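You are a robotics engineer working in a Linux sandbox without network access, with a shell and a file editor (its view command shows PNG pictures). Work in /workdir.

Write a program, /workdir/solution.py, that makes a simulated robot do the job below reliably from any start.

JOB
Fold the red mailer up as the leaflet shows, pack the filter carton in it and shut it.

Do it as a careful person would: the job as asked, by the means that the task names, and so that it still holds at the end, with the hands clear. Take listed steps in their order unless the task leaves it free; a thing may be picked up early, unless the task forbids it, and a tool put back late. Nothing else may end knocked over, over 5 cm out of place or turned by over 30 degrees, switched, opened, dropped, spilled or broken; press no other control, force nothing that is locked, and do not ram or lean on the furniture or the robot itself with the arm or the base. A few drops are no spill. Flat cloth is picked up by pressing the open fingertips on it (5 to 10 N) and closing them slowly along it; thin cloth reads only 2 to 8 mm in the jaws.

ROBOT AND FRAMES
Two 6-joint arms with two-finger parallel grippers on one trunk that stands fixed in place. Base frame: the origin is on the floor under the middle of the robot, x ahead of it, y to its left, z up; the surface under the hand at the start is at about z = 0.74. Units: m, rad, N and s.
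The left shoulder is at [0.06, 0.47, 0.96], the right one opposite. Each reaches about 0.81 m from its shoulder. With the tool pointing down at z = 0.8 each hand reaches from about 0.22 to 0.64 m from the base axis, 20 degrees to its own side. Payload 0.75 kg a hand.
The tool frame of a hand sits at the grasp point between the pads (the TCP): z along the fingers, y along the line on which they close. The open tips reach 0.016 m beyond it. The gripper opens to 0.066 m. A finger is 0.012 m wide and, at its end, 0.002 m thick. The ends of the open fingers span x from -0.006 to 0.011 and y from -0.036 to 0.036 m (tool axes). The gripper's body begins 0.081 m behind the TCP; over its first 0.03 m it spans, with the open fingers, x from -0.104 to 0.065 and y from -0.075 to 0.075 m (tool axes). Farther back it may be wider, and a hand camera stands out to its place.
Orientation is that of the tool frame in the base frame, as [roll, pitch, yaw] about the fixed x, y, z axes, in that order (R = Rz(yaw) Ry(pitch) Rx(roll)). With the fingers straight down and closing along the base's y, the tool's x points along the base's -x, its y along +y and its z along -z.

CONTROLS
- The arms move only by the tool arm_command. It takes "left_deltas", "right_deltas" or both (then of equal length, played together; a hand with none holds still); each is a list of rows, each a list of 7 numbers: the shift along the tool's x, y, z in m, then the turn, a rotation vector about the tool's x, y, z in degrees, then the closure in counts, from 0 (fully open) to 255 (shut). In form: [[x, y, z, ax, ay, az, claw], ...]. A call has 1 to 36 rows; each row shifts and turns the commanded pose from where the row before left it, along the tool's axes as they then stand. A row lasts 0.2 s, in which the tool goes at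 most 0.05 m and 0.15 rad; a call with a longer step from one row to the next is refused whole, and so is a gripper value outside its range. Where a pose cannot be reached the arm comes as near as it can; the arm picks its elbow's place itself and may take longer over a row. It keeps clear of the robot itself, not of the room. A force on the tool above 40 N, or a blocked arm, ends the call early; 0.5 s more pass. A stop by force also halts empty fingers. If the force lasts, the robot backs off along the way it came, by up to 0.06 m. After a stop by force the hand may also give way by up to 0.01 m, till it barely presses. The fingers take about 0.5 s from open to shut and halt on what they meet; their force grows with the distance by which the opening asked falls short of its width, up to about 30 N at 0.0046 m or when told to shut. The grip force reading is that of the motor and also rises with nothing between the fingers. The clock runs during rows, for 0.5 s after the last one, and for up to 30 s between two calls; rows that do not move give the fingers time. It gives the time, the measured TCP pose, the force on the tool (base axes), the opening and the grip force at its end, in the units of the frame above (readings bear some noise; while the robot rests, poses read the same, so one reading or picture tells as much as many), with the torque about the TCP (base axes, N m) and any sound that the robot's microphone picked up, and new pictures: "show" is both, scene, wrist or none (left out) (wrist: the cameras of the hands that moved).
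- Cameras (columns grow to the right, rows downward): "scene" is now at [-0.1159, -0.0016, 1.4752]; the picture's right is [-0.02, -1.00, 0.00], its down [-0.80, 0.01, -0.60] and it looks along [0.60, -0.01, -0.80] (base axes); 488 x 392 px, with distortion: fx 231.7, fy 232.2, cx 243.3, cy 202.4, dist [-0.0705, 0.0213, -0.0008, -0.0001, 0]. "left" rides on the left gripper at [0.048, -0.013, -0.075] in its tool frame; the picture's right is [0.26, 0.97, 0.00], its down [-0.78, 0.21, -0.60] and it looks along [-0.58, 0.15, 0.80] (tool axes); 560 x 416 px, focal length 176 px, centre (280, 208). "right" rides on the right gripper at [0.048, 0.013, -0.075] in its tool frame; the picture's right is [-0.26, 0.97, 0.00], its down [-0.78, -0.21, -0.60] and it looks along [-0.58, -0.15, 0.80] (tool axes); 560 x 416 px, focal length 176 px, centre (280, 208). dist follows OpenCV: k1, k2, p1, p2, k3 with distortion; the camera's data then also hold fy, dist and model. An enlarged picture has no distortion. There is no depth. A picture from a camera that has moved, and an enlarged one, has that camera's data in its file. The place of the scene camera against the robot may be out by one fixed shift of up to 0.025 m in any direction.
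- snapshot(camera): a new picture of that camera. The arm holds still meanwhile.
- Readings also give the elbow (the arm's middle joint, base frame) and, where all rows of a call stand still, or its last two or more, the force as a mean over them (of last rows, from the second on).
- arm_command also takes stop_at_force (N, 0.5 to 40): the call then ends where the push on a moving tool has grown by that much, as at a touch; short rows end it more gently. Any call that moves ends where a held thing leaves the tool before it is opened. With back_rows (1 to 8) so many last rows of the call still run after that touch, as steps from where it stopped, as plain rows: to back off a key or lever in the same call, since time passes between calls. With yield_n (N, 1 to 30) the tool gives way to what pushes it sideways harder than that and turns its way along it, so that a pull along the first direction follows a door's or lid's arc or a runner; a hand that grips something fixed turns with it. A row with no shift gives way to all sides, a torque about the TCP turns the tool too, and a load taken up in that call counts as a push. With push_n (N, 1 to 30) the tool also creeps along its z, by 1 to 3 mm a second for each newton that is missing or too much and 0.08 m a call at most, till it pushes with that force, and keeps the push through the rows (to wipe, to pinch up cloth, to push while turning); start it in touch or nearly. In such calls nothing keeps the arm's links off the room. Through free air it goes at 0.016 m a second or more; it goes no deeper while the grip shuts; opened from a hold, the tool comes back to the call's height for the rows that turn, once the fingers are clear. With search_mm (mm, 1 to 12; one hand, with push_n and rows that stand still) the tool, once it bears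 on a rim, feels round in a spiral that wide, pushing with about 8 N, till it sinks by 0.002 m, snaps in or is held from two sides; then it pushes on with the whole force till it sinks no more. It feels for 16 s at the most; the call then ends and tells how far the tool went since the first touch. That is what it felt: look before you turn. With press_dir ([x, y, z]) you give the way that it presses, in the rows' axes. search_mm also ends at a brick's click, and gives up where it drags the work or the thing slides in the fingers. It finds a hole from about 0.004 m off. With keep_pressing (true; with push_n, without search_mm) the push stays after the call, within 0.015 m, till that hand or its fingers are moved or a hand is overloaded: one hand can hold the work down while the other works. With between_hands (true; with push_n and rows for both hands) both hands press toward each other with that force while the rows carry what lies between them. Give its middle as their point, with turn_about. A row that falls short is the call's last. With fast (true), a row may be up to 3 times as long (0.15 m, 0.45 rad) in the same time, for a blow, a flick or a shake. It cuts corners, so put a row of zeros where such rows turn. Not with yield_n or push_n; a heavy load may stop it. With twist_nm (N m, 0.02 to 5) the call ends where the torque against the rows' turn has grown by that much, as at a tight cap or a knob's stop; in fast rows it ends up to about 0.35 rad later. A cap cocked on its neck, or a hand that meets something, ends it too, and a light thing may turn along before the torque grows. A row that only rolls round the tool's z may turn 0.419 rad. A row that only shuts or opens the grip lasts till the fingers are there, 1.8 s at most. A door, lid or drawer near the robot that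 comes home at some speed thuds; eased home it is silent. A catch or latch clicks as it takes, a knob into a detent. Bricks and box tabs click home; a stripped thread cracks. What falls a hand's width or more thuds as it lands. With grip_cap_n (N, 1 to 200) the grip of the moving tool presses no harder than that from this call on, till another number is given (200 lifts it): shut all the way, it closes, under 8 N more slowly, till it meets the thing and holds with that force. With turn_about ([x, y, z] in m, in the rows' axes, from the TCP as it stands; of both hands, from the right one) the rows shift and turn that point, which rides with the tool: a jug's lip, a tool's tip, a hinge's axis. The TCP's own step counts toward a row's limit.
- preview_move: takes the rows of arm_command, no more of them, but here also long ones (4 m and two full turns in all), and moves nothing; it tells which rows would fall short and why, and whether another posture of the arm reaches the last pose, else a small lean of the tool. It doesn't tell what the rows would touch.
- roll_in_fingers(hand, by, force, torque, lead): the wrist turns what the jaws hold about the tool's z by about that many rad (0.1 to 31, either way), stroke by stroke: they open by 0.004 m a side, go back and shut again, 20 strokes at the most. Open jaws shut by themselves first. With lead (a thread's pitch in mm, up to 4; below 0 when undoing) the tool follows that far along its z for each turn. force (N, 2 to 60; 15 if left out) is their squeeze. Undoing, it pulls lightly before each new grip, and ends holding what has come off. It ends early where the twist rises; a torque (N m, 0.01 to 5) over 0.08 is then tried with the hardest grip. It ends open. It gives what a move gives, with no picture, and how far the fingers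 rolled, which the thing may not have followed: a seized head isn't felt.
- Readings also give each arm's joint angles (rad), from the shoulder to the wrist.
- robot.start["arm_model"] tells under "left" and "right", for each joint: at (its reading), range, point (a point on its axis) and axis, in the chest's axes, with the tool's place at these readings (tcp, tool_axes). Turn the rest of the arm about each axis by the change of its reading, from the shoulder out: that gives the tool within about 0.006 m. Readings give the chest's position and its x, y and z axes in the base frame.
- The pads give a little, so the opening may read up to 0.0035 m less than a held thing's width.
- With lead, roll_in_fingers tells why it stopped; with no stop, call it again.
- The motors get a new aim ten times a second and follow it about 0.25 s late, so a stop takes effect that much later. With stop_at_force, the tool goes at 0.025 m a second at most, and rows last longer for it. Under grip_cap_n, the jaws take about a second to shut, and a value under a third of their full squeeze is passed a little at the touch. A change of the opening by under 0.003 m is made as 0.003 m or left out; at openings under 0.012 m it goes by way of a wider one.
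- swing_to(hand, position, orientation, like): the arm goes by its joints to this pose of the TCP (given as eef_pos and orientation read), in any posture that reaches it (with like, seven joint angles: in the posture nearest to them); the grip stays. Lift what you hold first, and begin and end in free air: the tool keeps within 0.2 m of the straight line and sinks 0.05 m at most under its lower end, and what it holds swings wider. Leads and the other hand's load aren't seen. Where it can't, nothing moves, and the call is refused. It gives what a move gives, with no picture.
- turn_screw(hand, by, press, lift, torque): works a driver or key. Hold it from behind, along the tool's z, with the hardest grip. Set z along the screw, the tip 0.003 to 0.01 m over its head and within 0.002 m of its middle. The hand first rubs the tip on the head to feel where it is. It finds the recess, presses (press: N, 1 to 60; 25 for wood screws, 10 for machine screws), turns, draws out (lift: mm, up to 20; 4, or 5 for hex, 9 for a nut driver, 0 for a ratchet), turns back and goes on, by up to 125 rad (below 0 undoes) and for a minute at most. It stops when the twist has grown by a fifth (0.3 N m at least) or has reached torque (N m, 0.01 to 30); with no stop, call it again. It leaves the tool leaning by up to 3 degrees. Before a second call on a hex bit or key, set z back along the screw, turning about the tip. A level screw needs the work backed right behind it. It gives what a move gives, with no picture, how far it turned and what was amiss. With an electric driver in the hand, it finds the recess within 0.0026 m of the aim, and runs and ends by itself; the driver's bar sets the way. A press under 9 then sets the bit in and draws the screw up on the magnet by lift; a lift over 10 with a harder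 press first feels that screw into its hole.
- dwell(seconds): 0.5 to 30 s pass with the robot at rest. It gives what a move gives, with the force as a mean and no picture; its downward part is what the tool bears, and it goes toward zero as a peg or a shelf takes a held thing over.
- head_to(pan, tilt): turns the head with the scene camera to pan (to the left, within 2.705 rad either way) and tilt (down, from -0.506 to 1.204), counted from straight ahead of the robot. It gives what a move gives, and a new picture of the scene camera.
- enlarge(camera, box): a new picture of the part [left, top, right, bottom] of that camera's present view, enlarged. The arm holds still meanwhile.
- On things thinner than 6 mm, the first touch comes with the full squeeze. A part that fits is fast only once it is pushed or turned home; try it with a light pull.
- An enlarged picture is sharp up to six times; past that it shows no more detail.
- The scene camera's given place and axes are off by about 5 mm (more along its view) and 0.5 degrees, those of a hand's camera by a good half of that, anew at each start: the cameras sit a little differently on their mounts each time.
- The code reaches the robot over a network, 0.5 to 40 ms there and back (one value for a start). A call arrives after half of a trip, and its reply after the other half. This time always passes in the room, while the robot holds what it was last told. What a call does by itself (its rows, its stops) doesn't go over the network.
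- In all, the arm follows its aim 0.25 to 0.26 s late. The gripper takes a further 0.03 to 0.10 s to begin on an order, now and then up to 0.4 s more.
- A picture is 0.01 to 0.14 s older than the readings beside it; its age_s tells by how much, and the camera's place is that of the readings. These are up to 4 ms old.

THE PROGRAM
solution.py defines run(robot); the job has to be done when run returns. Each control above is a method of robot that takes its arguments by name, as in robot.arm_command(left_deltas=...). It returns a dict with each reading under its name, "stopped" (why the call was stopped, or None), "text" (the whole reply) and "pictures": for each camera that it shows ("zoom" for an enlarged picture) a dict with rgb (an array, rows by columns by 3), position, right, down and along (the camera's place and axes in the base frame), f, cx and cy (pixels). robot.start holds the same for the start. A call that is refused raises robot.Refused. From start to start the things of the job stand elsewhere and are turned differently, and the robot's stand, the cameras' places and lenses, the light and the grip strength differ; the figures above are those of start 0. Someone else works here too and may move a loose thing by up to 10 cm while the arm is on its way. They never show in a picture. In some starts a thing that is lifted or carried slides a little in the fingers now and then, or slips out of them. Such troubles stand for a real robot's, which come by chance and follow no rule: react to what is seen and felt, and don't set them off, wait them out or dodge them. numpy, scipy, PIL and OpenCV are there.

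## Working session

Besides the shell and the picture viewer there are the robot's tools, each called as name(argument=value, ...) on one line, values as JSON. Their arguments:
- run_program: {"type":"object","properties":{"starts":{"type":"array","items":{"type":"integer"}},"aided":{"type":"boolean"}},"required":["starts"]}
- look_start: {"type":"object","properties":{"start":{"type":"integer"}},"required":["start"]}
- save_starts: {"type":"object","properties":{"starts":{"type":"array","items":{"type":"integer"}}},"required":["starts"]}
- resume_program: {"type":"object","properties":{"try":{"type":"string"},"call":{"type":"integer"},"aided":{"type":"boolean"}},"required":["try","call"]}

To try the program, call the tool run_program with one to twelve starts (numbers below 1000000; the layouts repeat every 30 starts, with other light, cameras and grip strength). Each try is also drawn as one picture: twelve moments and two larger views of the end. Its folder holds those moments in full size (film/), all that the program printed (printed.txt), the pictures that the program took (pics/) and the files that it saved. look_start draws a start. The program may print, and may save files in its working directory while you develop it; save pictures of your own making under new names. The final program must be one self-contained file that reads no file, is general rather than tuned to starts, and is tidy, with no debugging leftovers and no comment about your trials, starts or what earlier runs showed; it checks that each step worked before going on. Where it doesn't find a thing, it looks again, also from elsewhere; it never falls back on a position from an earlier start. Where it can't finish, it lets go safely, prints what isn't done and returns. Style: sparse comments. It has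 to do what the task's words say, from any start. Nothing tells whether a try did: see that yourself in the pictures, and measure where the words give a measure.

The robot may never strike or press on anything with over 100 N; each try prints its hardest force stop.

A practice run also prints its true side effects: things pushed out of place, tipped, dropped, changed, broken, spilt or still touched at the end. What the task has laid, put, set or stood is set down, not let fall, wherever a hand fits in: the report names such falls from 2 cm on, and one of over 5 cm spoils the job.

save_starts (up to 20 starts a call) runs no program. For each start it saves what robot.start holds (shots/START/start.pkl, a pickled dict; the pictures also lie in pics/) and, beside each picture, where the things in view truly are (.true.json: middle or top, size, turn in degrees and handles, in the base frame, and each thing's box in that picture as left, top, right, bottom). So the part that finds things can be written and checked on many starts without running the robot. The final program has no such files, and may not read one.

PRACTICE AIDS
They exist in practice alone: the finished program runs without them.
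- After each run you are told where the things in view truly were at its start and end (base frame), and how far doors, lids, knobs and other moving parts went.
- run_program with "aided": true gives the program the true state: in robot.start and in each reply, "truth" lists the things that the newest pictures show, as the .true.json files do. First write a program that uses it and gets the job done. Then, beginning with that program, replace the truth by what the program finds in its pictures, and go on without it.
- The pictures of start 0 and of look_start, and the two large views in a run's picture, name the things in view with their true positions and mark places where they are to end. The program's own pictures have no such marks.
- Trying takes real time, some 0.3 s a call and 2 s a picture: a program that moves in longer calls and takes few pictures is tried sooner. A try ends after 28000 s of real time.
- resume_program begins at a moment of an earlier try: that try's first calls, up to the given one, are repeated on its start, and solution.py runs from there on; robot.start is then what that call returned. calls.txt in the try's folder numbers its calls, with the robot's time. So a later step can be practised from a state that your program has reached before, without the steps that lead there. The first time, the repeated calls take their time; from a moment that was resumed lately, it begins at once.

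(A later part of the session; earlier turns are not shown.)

```bash
cd /workdir && wc -l src/*.py && cat build.py
```

```text
  107 src/a_base.py
  258 src/b_arm.py
  118 src/c_model.py
  333 src/d_vision.py
  213 src/e_bench.py
  145 src/g_hands.py
  239 src/h_walls.py
  194 src/i_lid.py
  137 src/j_job.py
 1744 total
import sys,glob,base64,zlib,pickle,re
src=''.join(open(f).read() for f in sorted(glob.glob('/workdir/src/*.py')))
if len(sys.argv)>1:
    src+=open('/workdir/dev/devlib.py').read()+open(sys.argv[1]).read()
    raw=open(sys.argv[2],'rb').read() if len(sys.argv)>2 else b''
    src+='\nSTATE=%r\n'%base64.b64encode(raw).decode()
    if raw: print('resume at call',pickle.loads(zlib.decompress(raw))[2])
else:
    src=''.join(l for l in src.splitlines(True) if not re.match(r'\s*(self\.note\w*\(|arm\.quality)',l))
    assert 'note' not in src
compile(src,'solution.py','exec'); open('/workdir/solution.py','w').write(src)
```

```bash
cd /workdir && cat src/a_base.py src/b_arm.py
```

```text
"""Folds the red mailer, packs the filter carton in it and shuts it.

Lengths are in mm. Joint angles are in rad, all other angles in degrees.
The mailer's frame has its origin under the middle of the floor, x along the
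long side and y toward the lid.
"""
import re
from collections import namedtuple
from functools import cached_property

import cv2
import numpy as np
from scipy import ndimage
from scipy.optimize import least_squares
from scipy.spatial import cKDTree
from scipy.spatial.transform import Rotation

TABLE = 740.0
EX, EY, EZ = np.eye(3)


class Failure(Exception):
    """A step could not be done."""


class Stopped(Failure):
    """A move ended early, so that the step has to be tried again."""


def vec(*values):
    return np.array(values, float)


def unit(v):
    return np.asarray(v, float) / np.linalg.norm(v)


def sin(deg):
    return np.sin(np.radians(deg))


def cos(deg):
    return np.cos(np.radians(deg))


def wrap(deg):
    return (deg + 180.0) % 360.0 - 180.0


def turn(rotvec):
    return cv2.Rodrigues(np.array(rotvec, float))[0]


def about(axis, deg):
    return turn(unit(axis) * np.radians(deg))


def rotvec_of(R):
    return Rotation.from_matrix(R).as_rotvec()


class Pose:
    """A rigid transform."""

    def __init__(self, p=(0, 0, 0), R=np.eye(3)):
        self.p, self.R = np.array(p, float), np.array(R, float)

    def __matmul__(self, other):
        return Pose(self.p + self.R @ other.p, self.R @ other.R)

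    def __call__(self, points):
        return np.asarray(points, float) @ self.R.T + self.p

    def inv(self):
        return Pose(-self.R.T @ self.p, self.R.T)

    def moved(self, shift):
        return Pose(self.p + shift, self.R)

    def toward(self, other, part):
        step = turn(part * rotvec_of(self.R.T @ other.R))
        return Pose(self.p + part * (other.p - self.p), self.R @ step)

    def twist(self):
        return np.r_[self.p, rotvec_of(self.R)]

    @property
    def yaw(self):
        return np.degrees(np.arctan2(self.R[1, 0], self.R[0, 0]))


def small_pose(twist):
    return Pose(twist[:3], turn(twist[3:]))


def on_table(x, y, yaw):
    return Pose((x, y, TABLE), about(EZ, yaw))


def axes(along, closing):
    """The hand's axes for fingers that point along one direction and close along another."""
    z = unit(along)
    y = unit(closing - z * np.dot(closing, z))
    return np.column_stack([np.cross(y, z), y, z])


DOWN = axes(-EZ, EY)


# ---------------------------------------------------------------- the arms

UPPER_ARM = vec(59.5, 0, 300)
FOREARM, WRIST_TO_TCP = 300.0, 199.7
TIP = Pose((3.5, 0, 16))  # midway between the ends of the fingers
OPEN = 66.0
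STIFFNESS = vec(150, 330, 280, 30, 90, 15)  # N m / rad
DROOP = np.radians([0, 0.2, 0.12, 0.6, 0.2, 1.4])  # per N m of gravity
PLAY = np.radians([0.19, 0.47, 0.43, 0.16, 0.24, 0.18])  # half the band in which friction holds a joint
PLAY_PER_LOAD = np.radians([0, 0.087, 0, 0, 0, 0])
ROW_TIME, MAX_ROWS = 0.2, 36
READY = vec(0, 0, 1.5, 0, 1.5, 0)


def block(*spans, step=12.0):
    """Points on the faces of a box."""
    ticks = [np.linspace(a, b, max(2, int((b - a) / step) + 2)) for a, b in spans]
    grid = np.stack(np.meshgrid(*ticks), -1).reshape(-1, 3)
    return grid[np.any((grid == grid.min(0)) | (grid == grid.max(0)), axis=1)]


# The hand's shape, counted from the fingertips.
PALM = np.concatenate([block((-29, 22), (-75, 75), (-127, -97)), block((-108, -29), (-21, 21), (-156, -97)),
                       block((27, 62), (-25, 25), (-116, -81)), block((-29, 22), (-30, 30), (-230, -127), step=20)])
FINGER = np.array([(x, y, -back) for back, e in ((b, min(b, 70)) for b in range(0, 98, 6))
                   for x in np.linspace(-4.8 - 0.31 * e, 4.9 + 0.2 * e, 3) for y in (0, 2 + 0.4 * e)])

# A point of a path: the pose of the fingertips, their opening and the force they exert.
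Way = namedtuple("Way", "pose gap push", defaults=(None, (0, 0, 0)))


class Arm:
    """One arm: its kinematics, its calibration and what its motors were last told."""

    def __init__(self, name, start):
        self.name = name
        self.sign = 1 if name == "right" else -1
        model = start["arm_model"][name]
        self.shoulder = 1000 * (vec(*model["point"][1]) + start["chest position"])
        self.limits = np.delete(model["range"], 2, axis=0)
        self.stand, self.offsets, self.hand, self.lens = Pose(), np.zeros(6), TIP, None
        self.gap, self.push = OPEN, np.zeros(3)
        self.read(start)
        self.lose_aim()

    def chain(self, q):
        """The joints' axes, a point on each, and the TCP, as the motors count them."""
        spin = EZ * self.sign
        R, joint_axes, frames = np.eye(3), [], []
        for axis, angle in zip((spin, EY, EY, spin, EY, spin), q):
            joint_axes.append(R @ axis)
            R = R @ turn(axis * angle)
            frames.append(R)
        elbow = self.shoulder + frames[1] @ UPPER_ARM
        wrist = elbow + frames[2][:, 2] * FOREARM
        points = [self.shoulder, self.shoulder, elbow, wrist, wrist, wrist]
        return np.array(joint_axes), np.array(points), Pose(wrist + R[:, 2] * WRIST_TO_TCP, R)

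    def forward(self, q):
        return self.chain(q)[2]

    def inverse(self, tcp, near, flips=(1, -1)):
        w = tcp.p - tcp.R[:, 2] * WRIST_TO_TCP - self.shoulder
        upper, bend = np.linalg.norm(UPPER_ARM), np.arctan2(UPPER_ARM[0], UPPER_ARM[2])
        elbow = np.arccos(np.clip((w @ w - upper**2 - FOREARM**2) / (2 * upper * FOREARM), -1, 1))
        heading = np.arctan2(w[1], w[0])
        lean = np.arctan2(np.hypot(w[0], w[1]), w[2])
        lean -= np.arctan2(FOREARM * np.sin(elbow), upper + FOREARM * np.cos(elbow))
        M = (turn(EZ * heading) @ turn(EY * (lean + elbow))).T @ tcp.R
        options = []
        for flip in flips:
            q = vec(self.sign * heading, lean - bend, elbow + bend,
                    self.sign * np.arctan2(flip * M[1, 2], flip * M[0, 2]),
                    flip * np.arccos(np.clip(M[2, 2], -1, 1)),
                    self.sign * np.arctan2(flip * M[2, 1], -flip * M[2, 0]))
            options.append(near + (q - near + np.pi) % (2 * np.pi) - np.pi)
        return min(options, key=lambda q: np.abs(q - near).sum())

    def flange(self, q):
        return self.stand @ self.forward(q + self.offsets)

    def joints_for(self, pose, near=READY):
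        tcp = self.stand.inv() @ pose @ self.hand.inv()
        return self.inverse(tcp, near + self.offsets, (1,)) - self.offsets

    def hull(self, q, gap):
        """Points on the fingers, and points on the rest of the hand and on the forearm."""
        _, points, tcp = self.chain(q + self.offsets)
        hand = self.stand @ tcp @ self.hand
        forearm = np.linspace(points[3], points[2], 12)[:, None] + 25 * np.r_[np.eye(3), -np.eye(3)]
        fingers = np.concatenate([(FINGER + EY * gap / 2) * (1, s, 1) for s in (-1, 1)])
        return hand(fingers), np.concatenate([hand(PALM), self.stand(forearm.reshape(-1, 3))])

    def margin(self, q):
        """How far the joints are from their ends and from a straight elbow."""
        return min((q - self.limits[:, 0]).min(), (self.limits[:, 1] - q).min(), q[2] - 0.22)

    @property
    def pose(self):
        return self.flange(self.q) @ self.hand

    def sag(self, q):
        """How far gravity draws each joint from its aim, and the joint's play."""
        joint_axes, points, tcp = self.chain(q)
        shoulder, elbow, wrist = points[1:4]
        masses = ((1, 0.80, shoulder + 0.68 * (elbow - shoulder)),
                  (2, 0.73, elbow + 0.62 * (wrist - elbow)),
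                  (5, 0.76, tcp((-12, 0, -110))))
        torque = np.zeros(6)
        for last, mass, centre in masses:
            lever = np.cross(joint_axes, centre - points)[:last + 1, 2]
            torque[:last + 1] -= 9.8e-3 * mass * lever
        return DROOP * torque, PLAY + PLAY_PER_LOAD * np.abs(torque)

    def aim_for(self, q, direction, push):
        """The aim that takes the joints to q, moving in the given directions and exerting a force."""
        droop, play = self.sag(q)
        joint_axes, points, tcp = self.chain(q)
        torque = 1e-3 * np.cross(joint_axes, tcp(TIP.p) - points) @ push
        return q - droop + direction * play + torque / STIFFNESS

    def read(self, reply):
        rough = np.delete(reply[self.name + "_joint angles"], 2)
        R = Rotation.from_euler("xyz", reply[self.name + "_orientation"]).as_matrix()
        self.tcp = Pose(1000 * vec(*reply[self.name + "_eef_pos"]), R)
        self.q = self.inverse(self.tcp, rough)
        self.width = 1000 * reply[self.name + "_width"]

    def lose_aim(self):
        """Start afresh from the measured pose where the commanded one isn't known."""
        self.aim = self.q - self.sag(self.q)[0]
        self.direction, self.push, self.doubt = np.zeros(6), np.zeros(3), 1.0
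        self.goal = self.q.copy()

    def expected(self, q, aims):
        """Where the joints come to rest in free air after these aims."""
        for aim in aims:
            droop, play = self.sag(q)
            q = np.clip(q, aim + droop - play, aim + droop + play)
        return q


def between(route, step):
    return [a + (b - a) * k / count for a, b in zip(route, route[1:])
            for count in [int(np.abs(b - a).max() / step) + 1] for k in range(1, count + 1)]


class Rig:
    """Moves the arms along paths, making up for their sag and friction."""

    def __init__(self, robot):
        self.robot = robot
        self.left, self.right = Arm("left", robot.start), Arm("right", robot.start)
        self.arms = (self.left, self.right)
        self.reply, self.sounds, self.carrying = robot.start, [], None

    def other(self, arm):
        return self.left if arm is self.right else self.right

    def take(self, reply):
        self.reply = reply
        self.sounds = self.sounds + re.findall(r"\w+", str(reply.get("heard", "")))
        for arm in self.arms:
            arm.read(reply)
        return reply

    def move(self, paths, speed=120.0, free=False, **options):
        """Plays one path for each given arm, point by point in step with each other.

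        With free, the hands touch nothing heavy, so the miss at the end tells about the aim.
        """
        steps = {arm: [] for arm in paths}
        last = {arm: Way(arm.flange(arm.goal) @ arm.hand, arm.gap, arm.push) for arm in paths}
        for k in range(max(map(len, paths.values()))):
            ways = {arm: path[min(k, len(path) - 1)] for arm, path in paths.items()}
            count = max(self.rows_between(last[arm].pose, ways[arm].pose, speed) for arm in paths)
            for arm, way in ways.items():
                way = Way(way.pose, last[arm].gap if way.gap is None else way.gap, vec(*way.push))
                for part in np.arange(1, count + 1) / count:
                    near = steps[arm][-1][0] if steps[arm] else arm.goal
                    q = arm.joints_for(last[arm].pose.toward(way.pose, part), near)
                    steps[arm].append((q, way.gap, last[arm].push + part * (way.push - last[arm].push)))
                last[arm] = way
        return self.play(steps, free, lead=speed < 100, **options)

    def swing(self, arm, route, speed=0.7, **options):
        """Takes an arm through free air from one set of joints to the next."""
        joints = between([arm.goal, *route], speed * ROW_TIME) + route[-1:] * (3 if "show" in options else 0)
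        return self.play({arm: [(q, arm.gap, np.zeros(3)) for q in joints]}, True, **options)

    @staticmethod
    def rows_between(a, b, speed):
        angle = np.linalg.norm(rotvec_of(a.R.T @ b.R))
        by_turn = angle / min(0.12, speed * ROW_TIME / 110)
        return int(max(np.linalg.norm(b.p - a.p) / (speed * ROW_TIME), by_turn) - 1e-6) + 1

    def play(self, steps, free, lead=False, **options):
        for arm, path in steps.items():
            if min(arm.margin(q) for q, _, _ in path) < 0.02:
                raise Stopped(f"the {arm.name} arm cannot reach where it has to go")
        rows = {arm: [] for arm in steps}
        now = {arm: (arm.goal, arm.direction, arm.gap, arm.push) for arm in steps}
        for k in range(len(next(iter(steps.values())))):
            turned = {arm: np.where(np.abs(path[k][0] - now[arm][0]) > 4e-4,
                                    np.sign(path[k][0] - now[arm][0]), now[arm][1]) for arm, path in steps.items()}
            # Joints that reverse first take up their play, while the hand stands still.
            if lead and any(np.any((turned[a] != now[a][1])[1:3] & (np.abs(steps[a][k][0] - now[a][0])[1:3] > 3e-3))
                            for a in steps):
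                for arm, (q, _, gap, push) in now.items():
                    rows[arm].append((arm.aim_for(q, turned[arm], push), gap))
            for arm, path in steps.items():
                q, gap, push = path[k]
                rows[arm].append((arm.aim_for(q, turned[arm], push), gap))
                now[arm] = (q, turned[arm], gap, push)
        expected = {arm: arm.expected(arm.q, [aim for aim, _ in rows[arm]]) for arm in steps}
        for arm, state in now.items():
            arm.goal, arm.direction, arm.gap, arm.push = state
        self.send(rows, options)
        for arm in steps:
            if free and not arm.push.any():
                miss = arm.q - expected[arm]
                arm.aim = arm.aim + arm.doubt * miss
                arm.doubt = max(0.35, 0.7 * arm.doubt)
        return self.reply

    def send(self, rows, options):
        deltas, source = {arm: [] for arm in rows}, []
        for k in range(len(next(iter(rows.values())))):
            spans = {arm: (arm.forward(arm.aim), arm.forward(path[k][0])) for arm, path in rows.items()}
            twists = [(a.inv() @ b).twist() for a, b in spans.values()]
            parts = int(max(max(np.linalg.norm(t[:3]) / 48, np.linalg.norm(t[3:]) / 0.145) for t in twists)) + 1
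            source += [k] * parts
            for arm, (a, b) in spans.items():
                arm.aim, gap = rows[arm][k]
                claw = float(np.clip(255 * (1 - gap / OPEN), 0, 255))
                for i in range(parts):
                    t = (a.toward(b, i / parts).inv() @ a.toward(b, (i + 1) / parts)).twist()
                    deltas[arm].append([*map(float, t[:3] / 1000), *map(float, np.degrees(t[3:])), claw])
        for first in range(0, len(source), MAX_ROWS):
            call = {arm.name + "_deltas": d[first:first + MAX_ROWS] for arm, d in deltas.items()}
            extra = {k: v for k, v in options.items() if k != "show" or first + MAX_ROWS >= len(source)}
            reply = self.take(self.robot.arm_command(**call, **extra))
            short = [f"{key}: {reply[key]}" for key in reply if " hand " in key and "row" in str(reply[key])]
            # A flap that slides out between the fingers ends the call too, and that does no harm.
            slid = re.search(r"row (\d+).*left the tool", reply["stopped"] or "")
            if slid and not self.carrying:
                for arm in rows:
                    arm.aim, arm.doubt = arm.q - arm.sag(arm.q)[0], 1.0
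                k = source[min(first + int(slid.group(1)), len(source)) - 1]
                return self.send({arm: path[k:] for arm, path in rows.items()}, options)
            if reply["stopped"] or short:
                for arm in self.arms:
                    if reply["stopped"] or any(text.startswith(arm.name) for text in short):
                        arm.lose_aim()
                raise Stopped(reply["stopped"] or short[0])
```

```bash
cd /workdir && cat src/g_hands.py src/h_walls.py
```

```text
# ---------------------------------------------------------------- hands at the mailer

TURNING_PLACE = vec(380, 25, TABLE)
BLANK_MIDDLE = vec(0, 40, CARD)
DRAG_FORCE = 8.0


def heading(azimuth):
    return vec(cos(azimuth), sin(azimuth), 0)


def leaning(azimuth, lean, camera):
    """The axes of a hand that leans toward one azimuth, with its large camera toward another."""
    back = heading(azimuth) * sin(lean) + EZ * cos(lean)
    tip = about(heading(azimuth + 90), lean)
    return axes(-back, tip @ heading(camera + 90))


def mirrored(pose, side):
    flip = np.diag([side, 1.0, 1.0])
    return Pose(flip @ pose.p, flip @ pose.R @ np.diag([1.0, side, 1.0]))


class Hands(Bench):
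    """Moves that are given in the mailer's frame."""

    def at(self, point, R, side=1):
        """A pose at the mailer, given for its right side."""
        return self.mailer @ mirrored(Pose(point, R), side)

    def direction(self, v, side=1):
        return self.mailer.R @ (v * vec(side, 1, 1))

    def arm_at(self, side):
        return self.right if side > 0 else self.left

    def planned(self, arm):
        return arm.flange(arm.goal) @ arm.hand

    def reach(self, poses, gap, back=40.0, up=50.0, watch=None):
        """Brings hands through free air to their poses."""
        for arm, pose in poses.items():
            arm.gap = gap
            self.travel(arm, arm.joints_for(pose.moved(EZ * up - pose.R[:, 2] * back)))
        if watch or self.untouched:
            self.untouched = False
            (watch or self.watch_mailer)()
        self.move({arm: [Way(pose)] for arm, pose in poses.items()}, 90, free=True)

    def press(self, poses, gap, force, **approach):
        """Sets fingertips down and presses."""
        self.reach({arm: pose.moved(EZ * 8) for arm, pose in poses.items()}, gap, **approach)
        self.move({arm: [Way(pose, None, -EZ * force * part) for part in (0, 0.5, 1)] for arm, pose in poses.items()}, 40)

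    def leave(self, *arms, back=40.0, up=50.0, gap=None):
        paths = {}
        for arm in arms:
            here = self.planned(arm)
            paths[arm] = [Way(here, gap), Way(here.moved(EZ * 6 - here.R[:, 2] * 6)),
                          Way(here.moved(EZ * up - here.R[:, 2] * back))]
        self.move(paths, 120, free=True)

    def drag(self, goal):
        """One stroke with fingertips on the flat blank, which is turned only where it has room all round.

        Returns where the blank should be then.
        """
        pivot = self.mailer(BLANK_MIDDLE)
        angle = wrap(goal.yaw - self.mailer.yaw)
        shift = ((TURNING_PLACE if abs(angle) > 20 else goal(BLANK_MIDDLE)) - pivot) * (1, 1, 0)
        if abs(angle) > 3 and np.linalg.norm(shift) < 35:
            angle /= np.ceil(abs(angle) / 62)
            there = Pose(pivot + shift, about(EZ, angle)) @ Pose(-pivot) @ self.mailer
            angle += np.clip(angle, -14, 14)
            spots = {arm: pivot - arm.sign * 84 * heading(90 - angle / 2) for arm in self.arms}
        else:
            there, angle, shift = self.mailer.moved(shift), 0.0, shift + 5 * unit(shift)
            spots = {self.right if pivot[1] + shift[1] / 2 < 0 else self.left: pivot}
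        poses = {arm: Pose(spot, leaning(-90 * arm.sign, 20, 0)) for arm, spot in spots.items()}
        self.press(poses, 0, DRAG_FORCE, back=0, up=60)
        paths = {arm: [] for arm in poses}
        for arm, pose in poses.items():
            for part in np.linspace(0, 1, 7)[1:]:
                now, then = (pivot + p * shift + about(EZ, p * angle) @ (pose.p - pivot) for p in (part, part - 0.01))
                paths[arm].append(Way(Pose(now, pose.R), None, DRAG_FORCE * (0.45 * unit(now - then) - EZ)))
        self.move(paths, 80)
        self.note('dragged %.0f %s' % (angle, shift), arm)
        self.leave(*poses, back=0, up=60)
        return there

    def grasp_front(self, side, x, radius, force):
        """The hand of one side takes the upright front wall. Returns its pose in the mailer's frame."""
        arm = self.arm_at(side)
        R = about(EX, (90 - self.angles["front"]) / 2) @ leaning(0, 15, 0)
        grip = mirrored(Pose(placed(self.angles)["front"]((x, -HALF_Y - radius, 0)), R), side)
        self.reach({arm: self.mailer @ grip}, 40, back=50, up=0)
        self.move({arm: [Way(self.mailer @ grip, 0)] * 5}, grip_cap_n=force)
        self.note("gripped", arm)
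        return grip

    def release(self, arm, gap=30, back=60):
        """Stops pressing, opens the fingers and draws them back."""
        here = Pose(arm.pose.p, self.planned(arm).R)
        self.move({arm: [Way(here), Way(here, gap), Way(here), Way(here), Way(here.moved(-here.R[:, 2] * back))]},
                  free=True, grip_cap_n=200)

    def steer(self, goal):
        """Slides the mailer to a pose, holding it by its upright front wall."""
        side = -1 if self.mailer.p[1] + goal.p[1] > 60 and goal.yaw < -70 else 1
        arm, wall = self.arm_at(side), placed(self.angles)["front"]((40, -HALF_Y - 34, 0))
        grip = mirrored(Pose(wall, leaning(-90, (90 - self.angles["front"]) / 2, 0)), side)
        self.reach({arm: self.mailer @ grip}, 40, back=50, up=0)
        self.move({arm: [Way(self.mailer @ grip, 0)] * 3}, grip_cap_n=15)
        self.note("gripped", arm)
        self.move({arm: [Way(self.mailer.toward(goal, part) @ grip) for part in np.linspace(0, 1, 7)[1:]]}, 90, free=True)
        self.note("steered", arm)
        self.release(arm)
        return goal

    def bring(self, goal, within):
        """Moves the mailer to a pose on the bench."""
        for stroke in range(20):
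            slack = within + max(stroke - 10, 0)
            if abs(wrap(goal.yaw - self.mailer.yaw)) < slack / 2.4 and np.linalg.norm(goal.p - self.mailer.p) < slack:
                return self.park(*self.arms)
            self.mailer = (self.steer if self.angles["front"] > 50 else self.drag)(goal)
            self.look()
        raise Failure("the mailer could not be moved to where the hands can work on it")

    def back_off(self):
        """Sets down what is carried, stops pressing, opens the fingers and draws both hands clear."""
        for arm in self.arms:
            for _ in range(3):
                try:
                    if self.carrying and arm.width > 40 and arm.gap == 0:
                        height = max(arm.pose.p[2] - self.carrying.p[2], 0)
                        self.move({arm: [Way(self.carrying.moved(EZ * height)), Way(self.carrying)]}, 60)
                    if arm.pose.p[2] < TABLE + 195:
                        self.release(arm, OPEN if arm.width > 1.2 else 0, 50)
                    break
                except (Failure, self.robot.Refused):
                    self.carrying = None
        self.carrying = None


# ---------------------------------------------------------------- folding

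# Where the mailer has to lie for the hands to get at the front wall, at the back wall and at the rest.
FRONT_PLACE, BACK_PLACE, TRAY_PLACE = on_table(372, -50, 0), on_table(343, -30, -32), on_table(408, 12, -90)


def sprung(peak):
    """The angle by which a crease springs back."""
    return min(peak, 4.6 + 0.46 * peak, 68.0)


def ear(side, end):
    return ("front ear" if end < 0 else "back ear"), side


def side_chain(side):
    return [(name, side) for name in ("outer", "top", "inner")]


class Folder(Hands):
    def pry(self, arm, crease, azimuth, length, grip, top=39):
        """Bends a flat flap up a little: one finger stands behind its crease, the other clamps its edge."""
        out, crease = heading(azimuth), vec(*crease, 0)

        def pose(point, tilt, across):
            return self.at(point - across * (out * cos(tilt) + EZ * sin(tilt)), leaning(azimuth, -tilt, 0))

        def outer(distance, z, tilt):
            return pose(crease + out * distance + EZ * z, tilt, gap / 2)

        gap, down = min(65.0, length + 9), -EZ * (grip + 2)
        self.reach({arm: outer(length + 6, 10, -8)}, gap)
        self.move({arm: [Way(outer(length + 6, 1, -8)), Way(outer(length + 6, 1, -8), None, -2 * EZ),
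                         Way(outer(length - 1, 1, -8), None, self.direction(-2 * out - 2 * EZ)),
                         Way(outer(length - 1, 1, -2.4), None, down)]}, 25)
        self.note("pressed", arm)
        self.move({arm: [Way(outer(length - 1, 1, -2.4), 0, down)]}, 20, grip_cap_n=grip)
        self.note("clamped", arm)
        pivot = crease - out * 3 + EZ * (CARD + 1)
        path = [Way(pose(pivot, angle - 3, -length / 2 - 2), 0, down) for angle in np.linspace(3, top, 14)]
        self.move({arm: path[:1]}, 40)
        self.move({arm: path[1:]}, 40)
        self.note("pried", arm)
        last = path[-1].pose
        loose = last.moved(EZ * 3)
        self.move({arm: [Way(last, 0), Way(loose, gap), Way(loose), Way(loose),
                         Way(loose.moved(-last.R[:, 2] * 25 + self.direction(out * 3)))]}, 60)
        self.move({arm: [Way(Pose(last.p + EZ * 70, path[0].pose.R))]}, 120, free=True, grip_cap_n=200)

    def arc(self, side, x, angle, R, radius=46.0, force=0.06):
        """Closed fingers behind the front (-1) or the back wall (1) as it stands at an angle."""
        out = EY * side
        along, normal = out * cos(angle) + EZ * sin(angle), out * sin(angle) - EZ * cos(angle)
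        slope = np.degrees(np.arctan2(-R[2, 2], -side * R[1, 2])) + 22
        face = along if angle > slope else out * cos(slope) + EZ * sin(slope)
        corner = vec(x, side * HALF_Y, CARD / 2) + along * WALL - face * (WALL - radius) + normal * CARD / 2
        tip = corner + 2 * R[:, 1] * np.sign(R[:, 1] @ normal) + abs(R[:, 0] @ normal) * 4 * normal
        return Way(self.at(tip, R), 0, self.mailer.R @ normal * -force * sprung(angle) * 46 / radius)

    def set_crease(self, arm, arc, start, peak, wait=13):
        """Folds a flap past its place, waits for the crease to take, and lets it spring back."""
        self.move({arm: [arc(angle) for angle in np.linspace(start, peak - 12, 16)]}, 60)
        self.move({arm: [arc(angle) for angle in np.linspace(peak - 9, peak, 4)]}, 30)
        self.note("peak", arm)
        self.take(self.robot.dwell(seconds=wait))
        self.note("dwelt", arm)
        self.move({arm: [Way(arc(angle).pose) for angle in np.linspace(peak, 70, 8)]}, 90)
        self.note("released", arm)

    def fold_front(self, peak):
        self.press({self.left: self.at((-35, 25, CARD + 2), leaning(90, 30, 90))}, 60, 14)
        R = leaning(-85, 35, 0)
        self.reach({self.right: self.at((-35, -116, 4), R)}, 0)
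        self.move({self.right: [Way(self.at((-35, -102, 3), R))]}, 40)
        self.set_crease(self.right, lambda angle: self.arc(-1, -35, angle, R), 15, peak)
        self.angles["front"] = 85.0
        self.leave(self.left, self.right)

    def hold_side_wall(self):
        self.press({self.right: self.at((131, -15, CARD + 1), leaning(-12, 36, -90))}, 0, 16)

    def lift_lid(self, peak=76):
        """Raises the lid on the flat of one open finger under the tuck flap, which bends the back wall's crease."""
        def way(point, lean):
            R = leaning(90, lean, 0)
            return Way(self.at(point + OPEN / 2 * R[:, 1] * np.sign(R[2, 1]), R))

        def arc(angle, radius=36):
            give = min(angle, 20)
            bent = {"back": angle, "lid": self.angles["lid"] + 0.55 * give, "tuck": self.angles["tuck"] + 0.15 * give}
            point = placed(bent)["tuck"]((-20, 204.3 + radius + angle / 40, -CARD / 2))
            return way(point, np.interp(angle, (0, 20), (55, 68)))

        self.hold_side_wall()
        start = self.angles["back"]
        under = placed(self.angles)["tuck"]((-20, 204.3 + 36, 0)) * (1, 1, 0) + 3 * EZ
        self.reach({self.left: way(under + (0, 22, 2), 55).pose}, OPEN)
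        self.move({self.left: [way(under, 55)]}, 40)
        self.note("under", self.left)
        self.move({self.left: [arc(angle) for angle in np.linspace(start + 2, peak, 16)]}, 70)
        self.note("lifted", self.left)
        self.move({self.left: [arc(angle) for angle in np.linspace(peak, 26, 7)] + [arc(26, 70)]}, 110)
        self.note("lowered", self.left)
        self.angles["back"] = 34.0
        self.leave(self.left, self.right, back=30, up=30)

    def fold_back(self, peak):
        def way(x, y, z, lean):
            return Way(self.at((x, y, z), leaning(90, lean, 0)))

        self.hold_side_wall()
        self.reach({self.left: way(-20, 215, 58, 70).pose}, 0, back=45, up=0)
        self.move({self.left: [way(-15, 160, 58, 72), way(-10, 130, 68, 78), way(-2, 100, 68, 78), way(10, 80, 62, 72)]}, 60)
        self.note("in", self.left)

        def arc(angle):
            return self.arc(1, 20, angle, leaning(90, np.interp(angle, (70, 150), (68, 48)), 0), 64)

        self.set_crease(self.left, arc, 80, peak)
        self.angles["back"] = 83.0
        self.leave(self.left, self.right, back=70, up=20)

    def hold_floor(self, side):
        """The hand of one side presses the floor down."""
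        self.press({self.arm_at(side): self.at((25, -16, CARD + 1), leaning(0, 18, -90), side)}, 0, 12, back=70, up=10)

    def fold_ear(self, side, end, peak, radius=31.0, height=28.0):
        """Sweeps the front (-1) or the back ear (1) of one side in."""
        arm = self.arm_at(side)
        wall = self.angles["front" if end < 0 else "back"]
        hinge = vec(85, end * (HALF_Y + height * cos(wall)), height)

        def arc(angle):
            azimuth = np.interp(angle, (0, 140), (10, -22) if end > 0 else (-5, 0))
            R = leaning(azimuth, np.interp(angle, (0, 140), (45, 52 if end > 0 else 47)), azimuth - 90)
            along, normal = vec(cos(angle), -end * sin(angle), 0), vec(sin(angle), end * cos(angle), 0)
            tip = hinge + along * radius + normal * (CARD / 2 + 5 * abs(R[:, 0] @ normal) + 2 * abs(R[:, 1] @ normal))
            return Way(self.at(tip, R, side), 0, self.direction(-0.025 * sprung(max(angle, 0)) * normal, side))

        self.reach({arm: arc(-25).pose}, 0, back=40, up=0)
        self.note("at ear", arm)
        self.set_crease(arm, arc, -10, peak)
        self.angles[ear(side, end)] = 85.0
        self.leave(arm, back=50, up=0)

    def straighten(self, side, end):
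        """Pushes the front (-1) or the back wall (1) upright, till its ears stand on the floor."""
        arm, R = self.arm_at(side), leaning(0, 46, -70)
        stroke = ((100, 112, 100), (100, 48, 100)) if end > 0 else ((70, -84, 38), (70, -58, 38))
        away, home = (self.at(point, R, side) for point in stroke)
        self.reach({arm: away}, 0, back=50, up=0)
        self.move({arm: [Way(home, None, self.direction(-end * EY))]}, 40)
        self.note("upright", arm)
        self.move({arm: [Way(away)]}, 90)
        self.leave(arm, back=50, up=0)

    def check_raised(self, side):
        view = self.zoom(*self.framing(self.body()))
        chains = [dict(zip(side_chain(side), angles)) for angles in ((0, 0, 0), (10, 6, 5), (13, 8, 7), (16, 10, 8))]
        scores = [fit_mailer(view, self.mailer, {**self.angles, **chain}, side_chain(side), (5, 3)).score for chain in chains]
        self.note("raised %s" % np.round(scores))
        if scores[0] == max(scores):
            raise Stopped("the side wall is not on the finger")

    def roll_side(self, side, y=-17.0):
        """Raises an outer wall, rolls the inner wall over it and presses its tab home."""
        arm, holder = self.arm_at(side), self.arm_at(-side)

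        def way(outer, top, inner, lean, gap, radius=37.0, force=0.0):
            frame = placed({("outer", 1): outer, ("top", 1): top, ("inner", 1): inner})["inner", 1]
            R = leaning(0, lean, np.interp(outer, (0, 70), (-175, -90)))
            tip = frame((148.2 + radius, y, -CARD / 2 - 1))
            if outer + top + inner < 95:
                tip = frame((199.3, y, 0)) - 11 * EZ
            return Way(self.at(tip + gap / 2 * R[:, 1], R, side), gap, self.direction(force * frame.R[:, 2], side))

        # The other hand tips the mailer, so that a finger fits under the flat wall.
        grip = self.grasp_front(-side, 50, 30, 25)
        tipped = Pose((-side * HALF_X, 0, 3), about(EY, -6 * side)) @ Pose((side * HALF_X, 0, 0))
        self.move({holder: [Way(self.mailer @ tipped @ grip)]}, 40)
        self.note("lifted", holder)
        R = leaning(0, 40, -175)
        self.reach({arm: self.at((216, y, 13), R, side)}, 0)
        self.move({arm: [Way(self.at((194, y, 13), R, side))]}, 40)
        self.move({arm: [way(14, 4, 3, 40, 0), way(19, 7, 5, 38, 0)],
                   holder: [Way(self.mailer @ grip), Way(self.mailer @ grip, None, -5 * EZ)]}, 30)
        self.note("down", arm)
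        self.check_raised(side)
        self.move({arm: [way(*stage) for stage in (
            (26, 10, 8, 34, 0), (40, 11, 10, 30, 0), (55, 11, 10, 24, 0), (70, 11, 10, 20, 0, 40),
            (88, 12, 10, 18, 0, 39, 1), (90, 25, 12, 18, 30, 38, 2), (90, 40, 12, 18, 50, 37, 3),
            (90, 60, 12, 18, 58, 37, 3), (90, 80, 12, 18, 58, 37, 3), (90, 100, 12, 18, 52, 37, 3),
            (90, 115, 15, 16, 44, 37, 3))]}, 40)
        self.note("over", arm)
        self.release(holder)
        self.park(holder)
        self.move({arm: [way(90, 115, 30, 10, 36, 37, 2)]}, 30)
        self.take(self.robot.dwell(seconds=6))
        self.note("dwelt", arm)
        self.move({arm: [way(90, 100, 55, 2, 28, 37, 2), way(90, 95, 66, -4, 23, 36, 1)]}, 30)
        self.note("rolled", arm)
        seated = self.seat_tab(side, y)
        self.release(arm, 26 if seated else OPEN)
        chain = side_chain(side)
        self.angles.update(zip(chain, (90.0, 82.0, 97.0) if seated else (50.0, 53.0, 44.0)))
        if seated:
            self.angles.update(dict.fromkeys(["front", "back", ear(side, -1), ear(side, 1)], 89.0))
            self.loose = [name for name in self.loose if name not in (*chain[1:], ear(side, -1), ear(side, 1))]

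    def seat_tab(self, side, y):
        """Squeezes a double wall shut and strokes it down in a light grip till its tab clicks into the floor."""
        arm = self.arm_at(side)

        def way(x, z, lean, gap, force=0.0):
            return Way(self.at((x, y, z), leaning(0, lean, -90), side), gap, -force * EZ)

        self.sounds = []
        for stage in ((82, 24, -1, 15), (84, 24, 3, 9), (84.5, 24, 0, 0)):
            self.move({arm: [way(*stage)] * 2}, 30)
            self.note("squeezed", arm)
        if not 6.5 < arm.width < 11.5:
            return False
        for grip in (12, 15, 18):
            self.move({arm: [way(84.5, 24, 0, 13, 3)] * 2}, 30)
            self.note("eased", arm)
            self.move({arm: [way(84.5, 24, 0, 0, 6)] * 6}, 30, grip_cap_n=grip)
            self.note("pinched", arm)
            for z, force in ((23, 12), (21, 16), (18, 19), (15, 21), (12, 22), (10, 25)):
                home = "click" in self.sounds and force > 20
                self.move({arm: [way(84.5, z, 0, 0, force)]}, 20)
                self.note("down %d" % force, arm)
                if home:
                    break
            if "click" in self.sounds:
                return True
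            self.move({arm: [way(84.5, 16, 0, 0), way(84.5, 16, 0, 13), way(84.5, 16, 0, 13)]}, 30)
        return False
```

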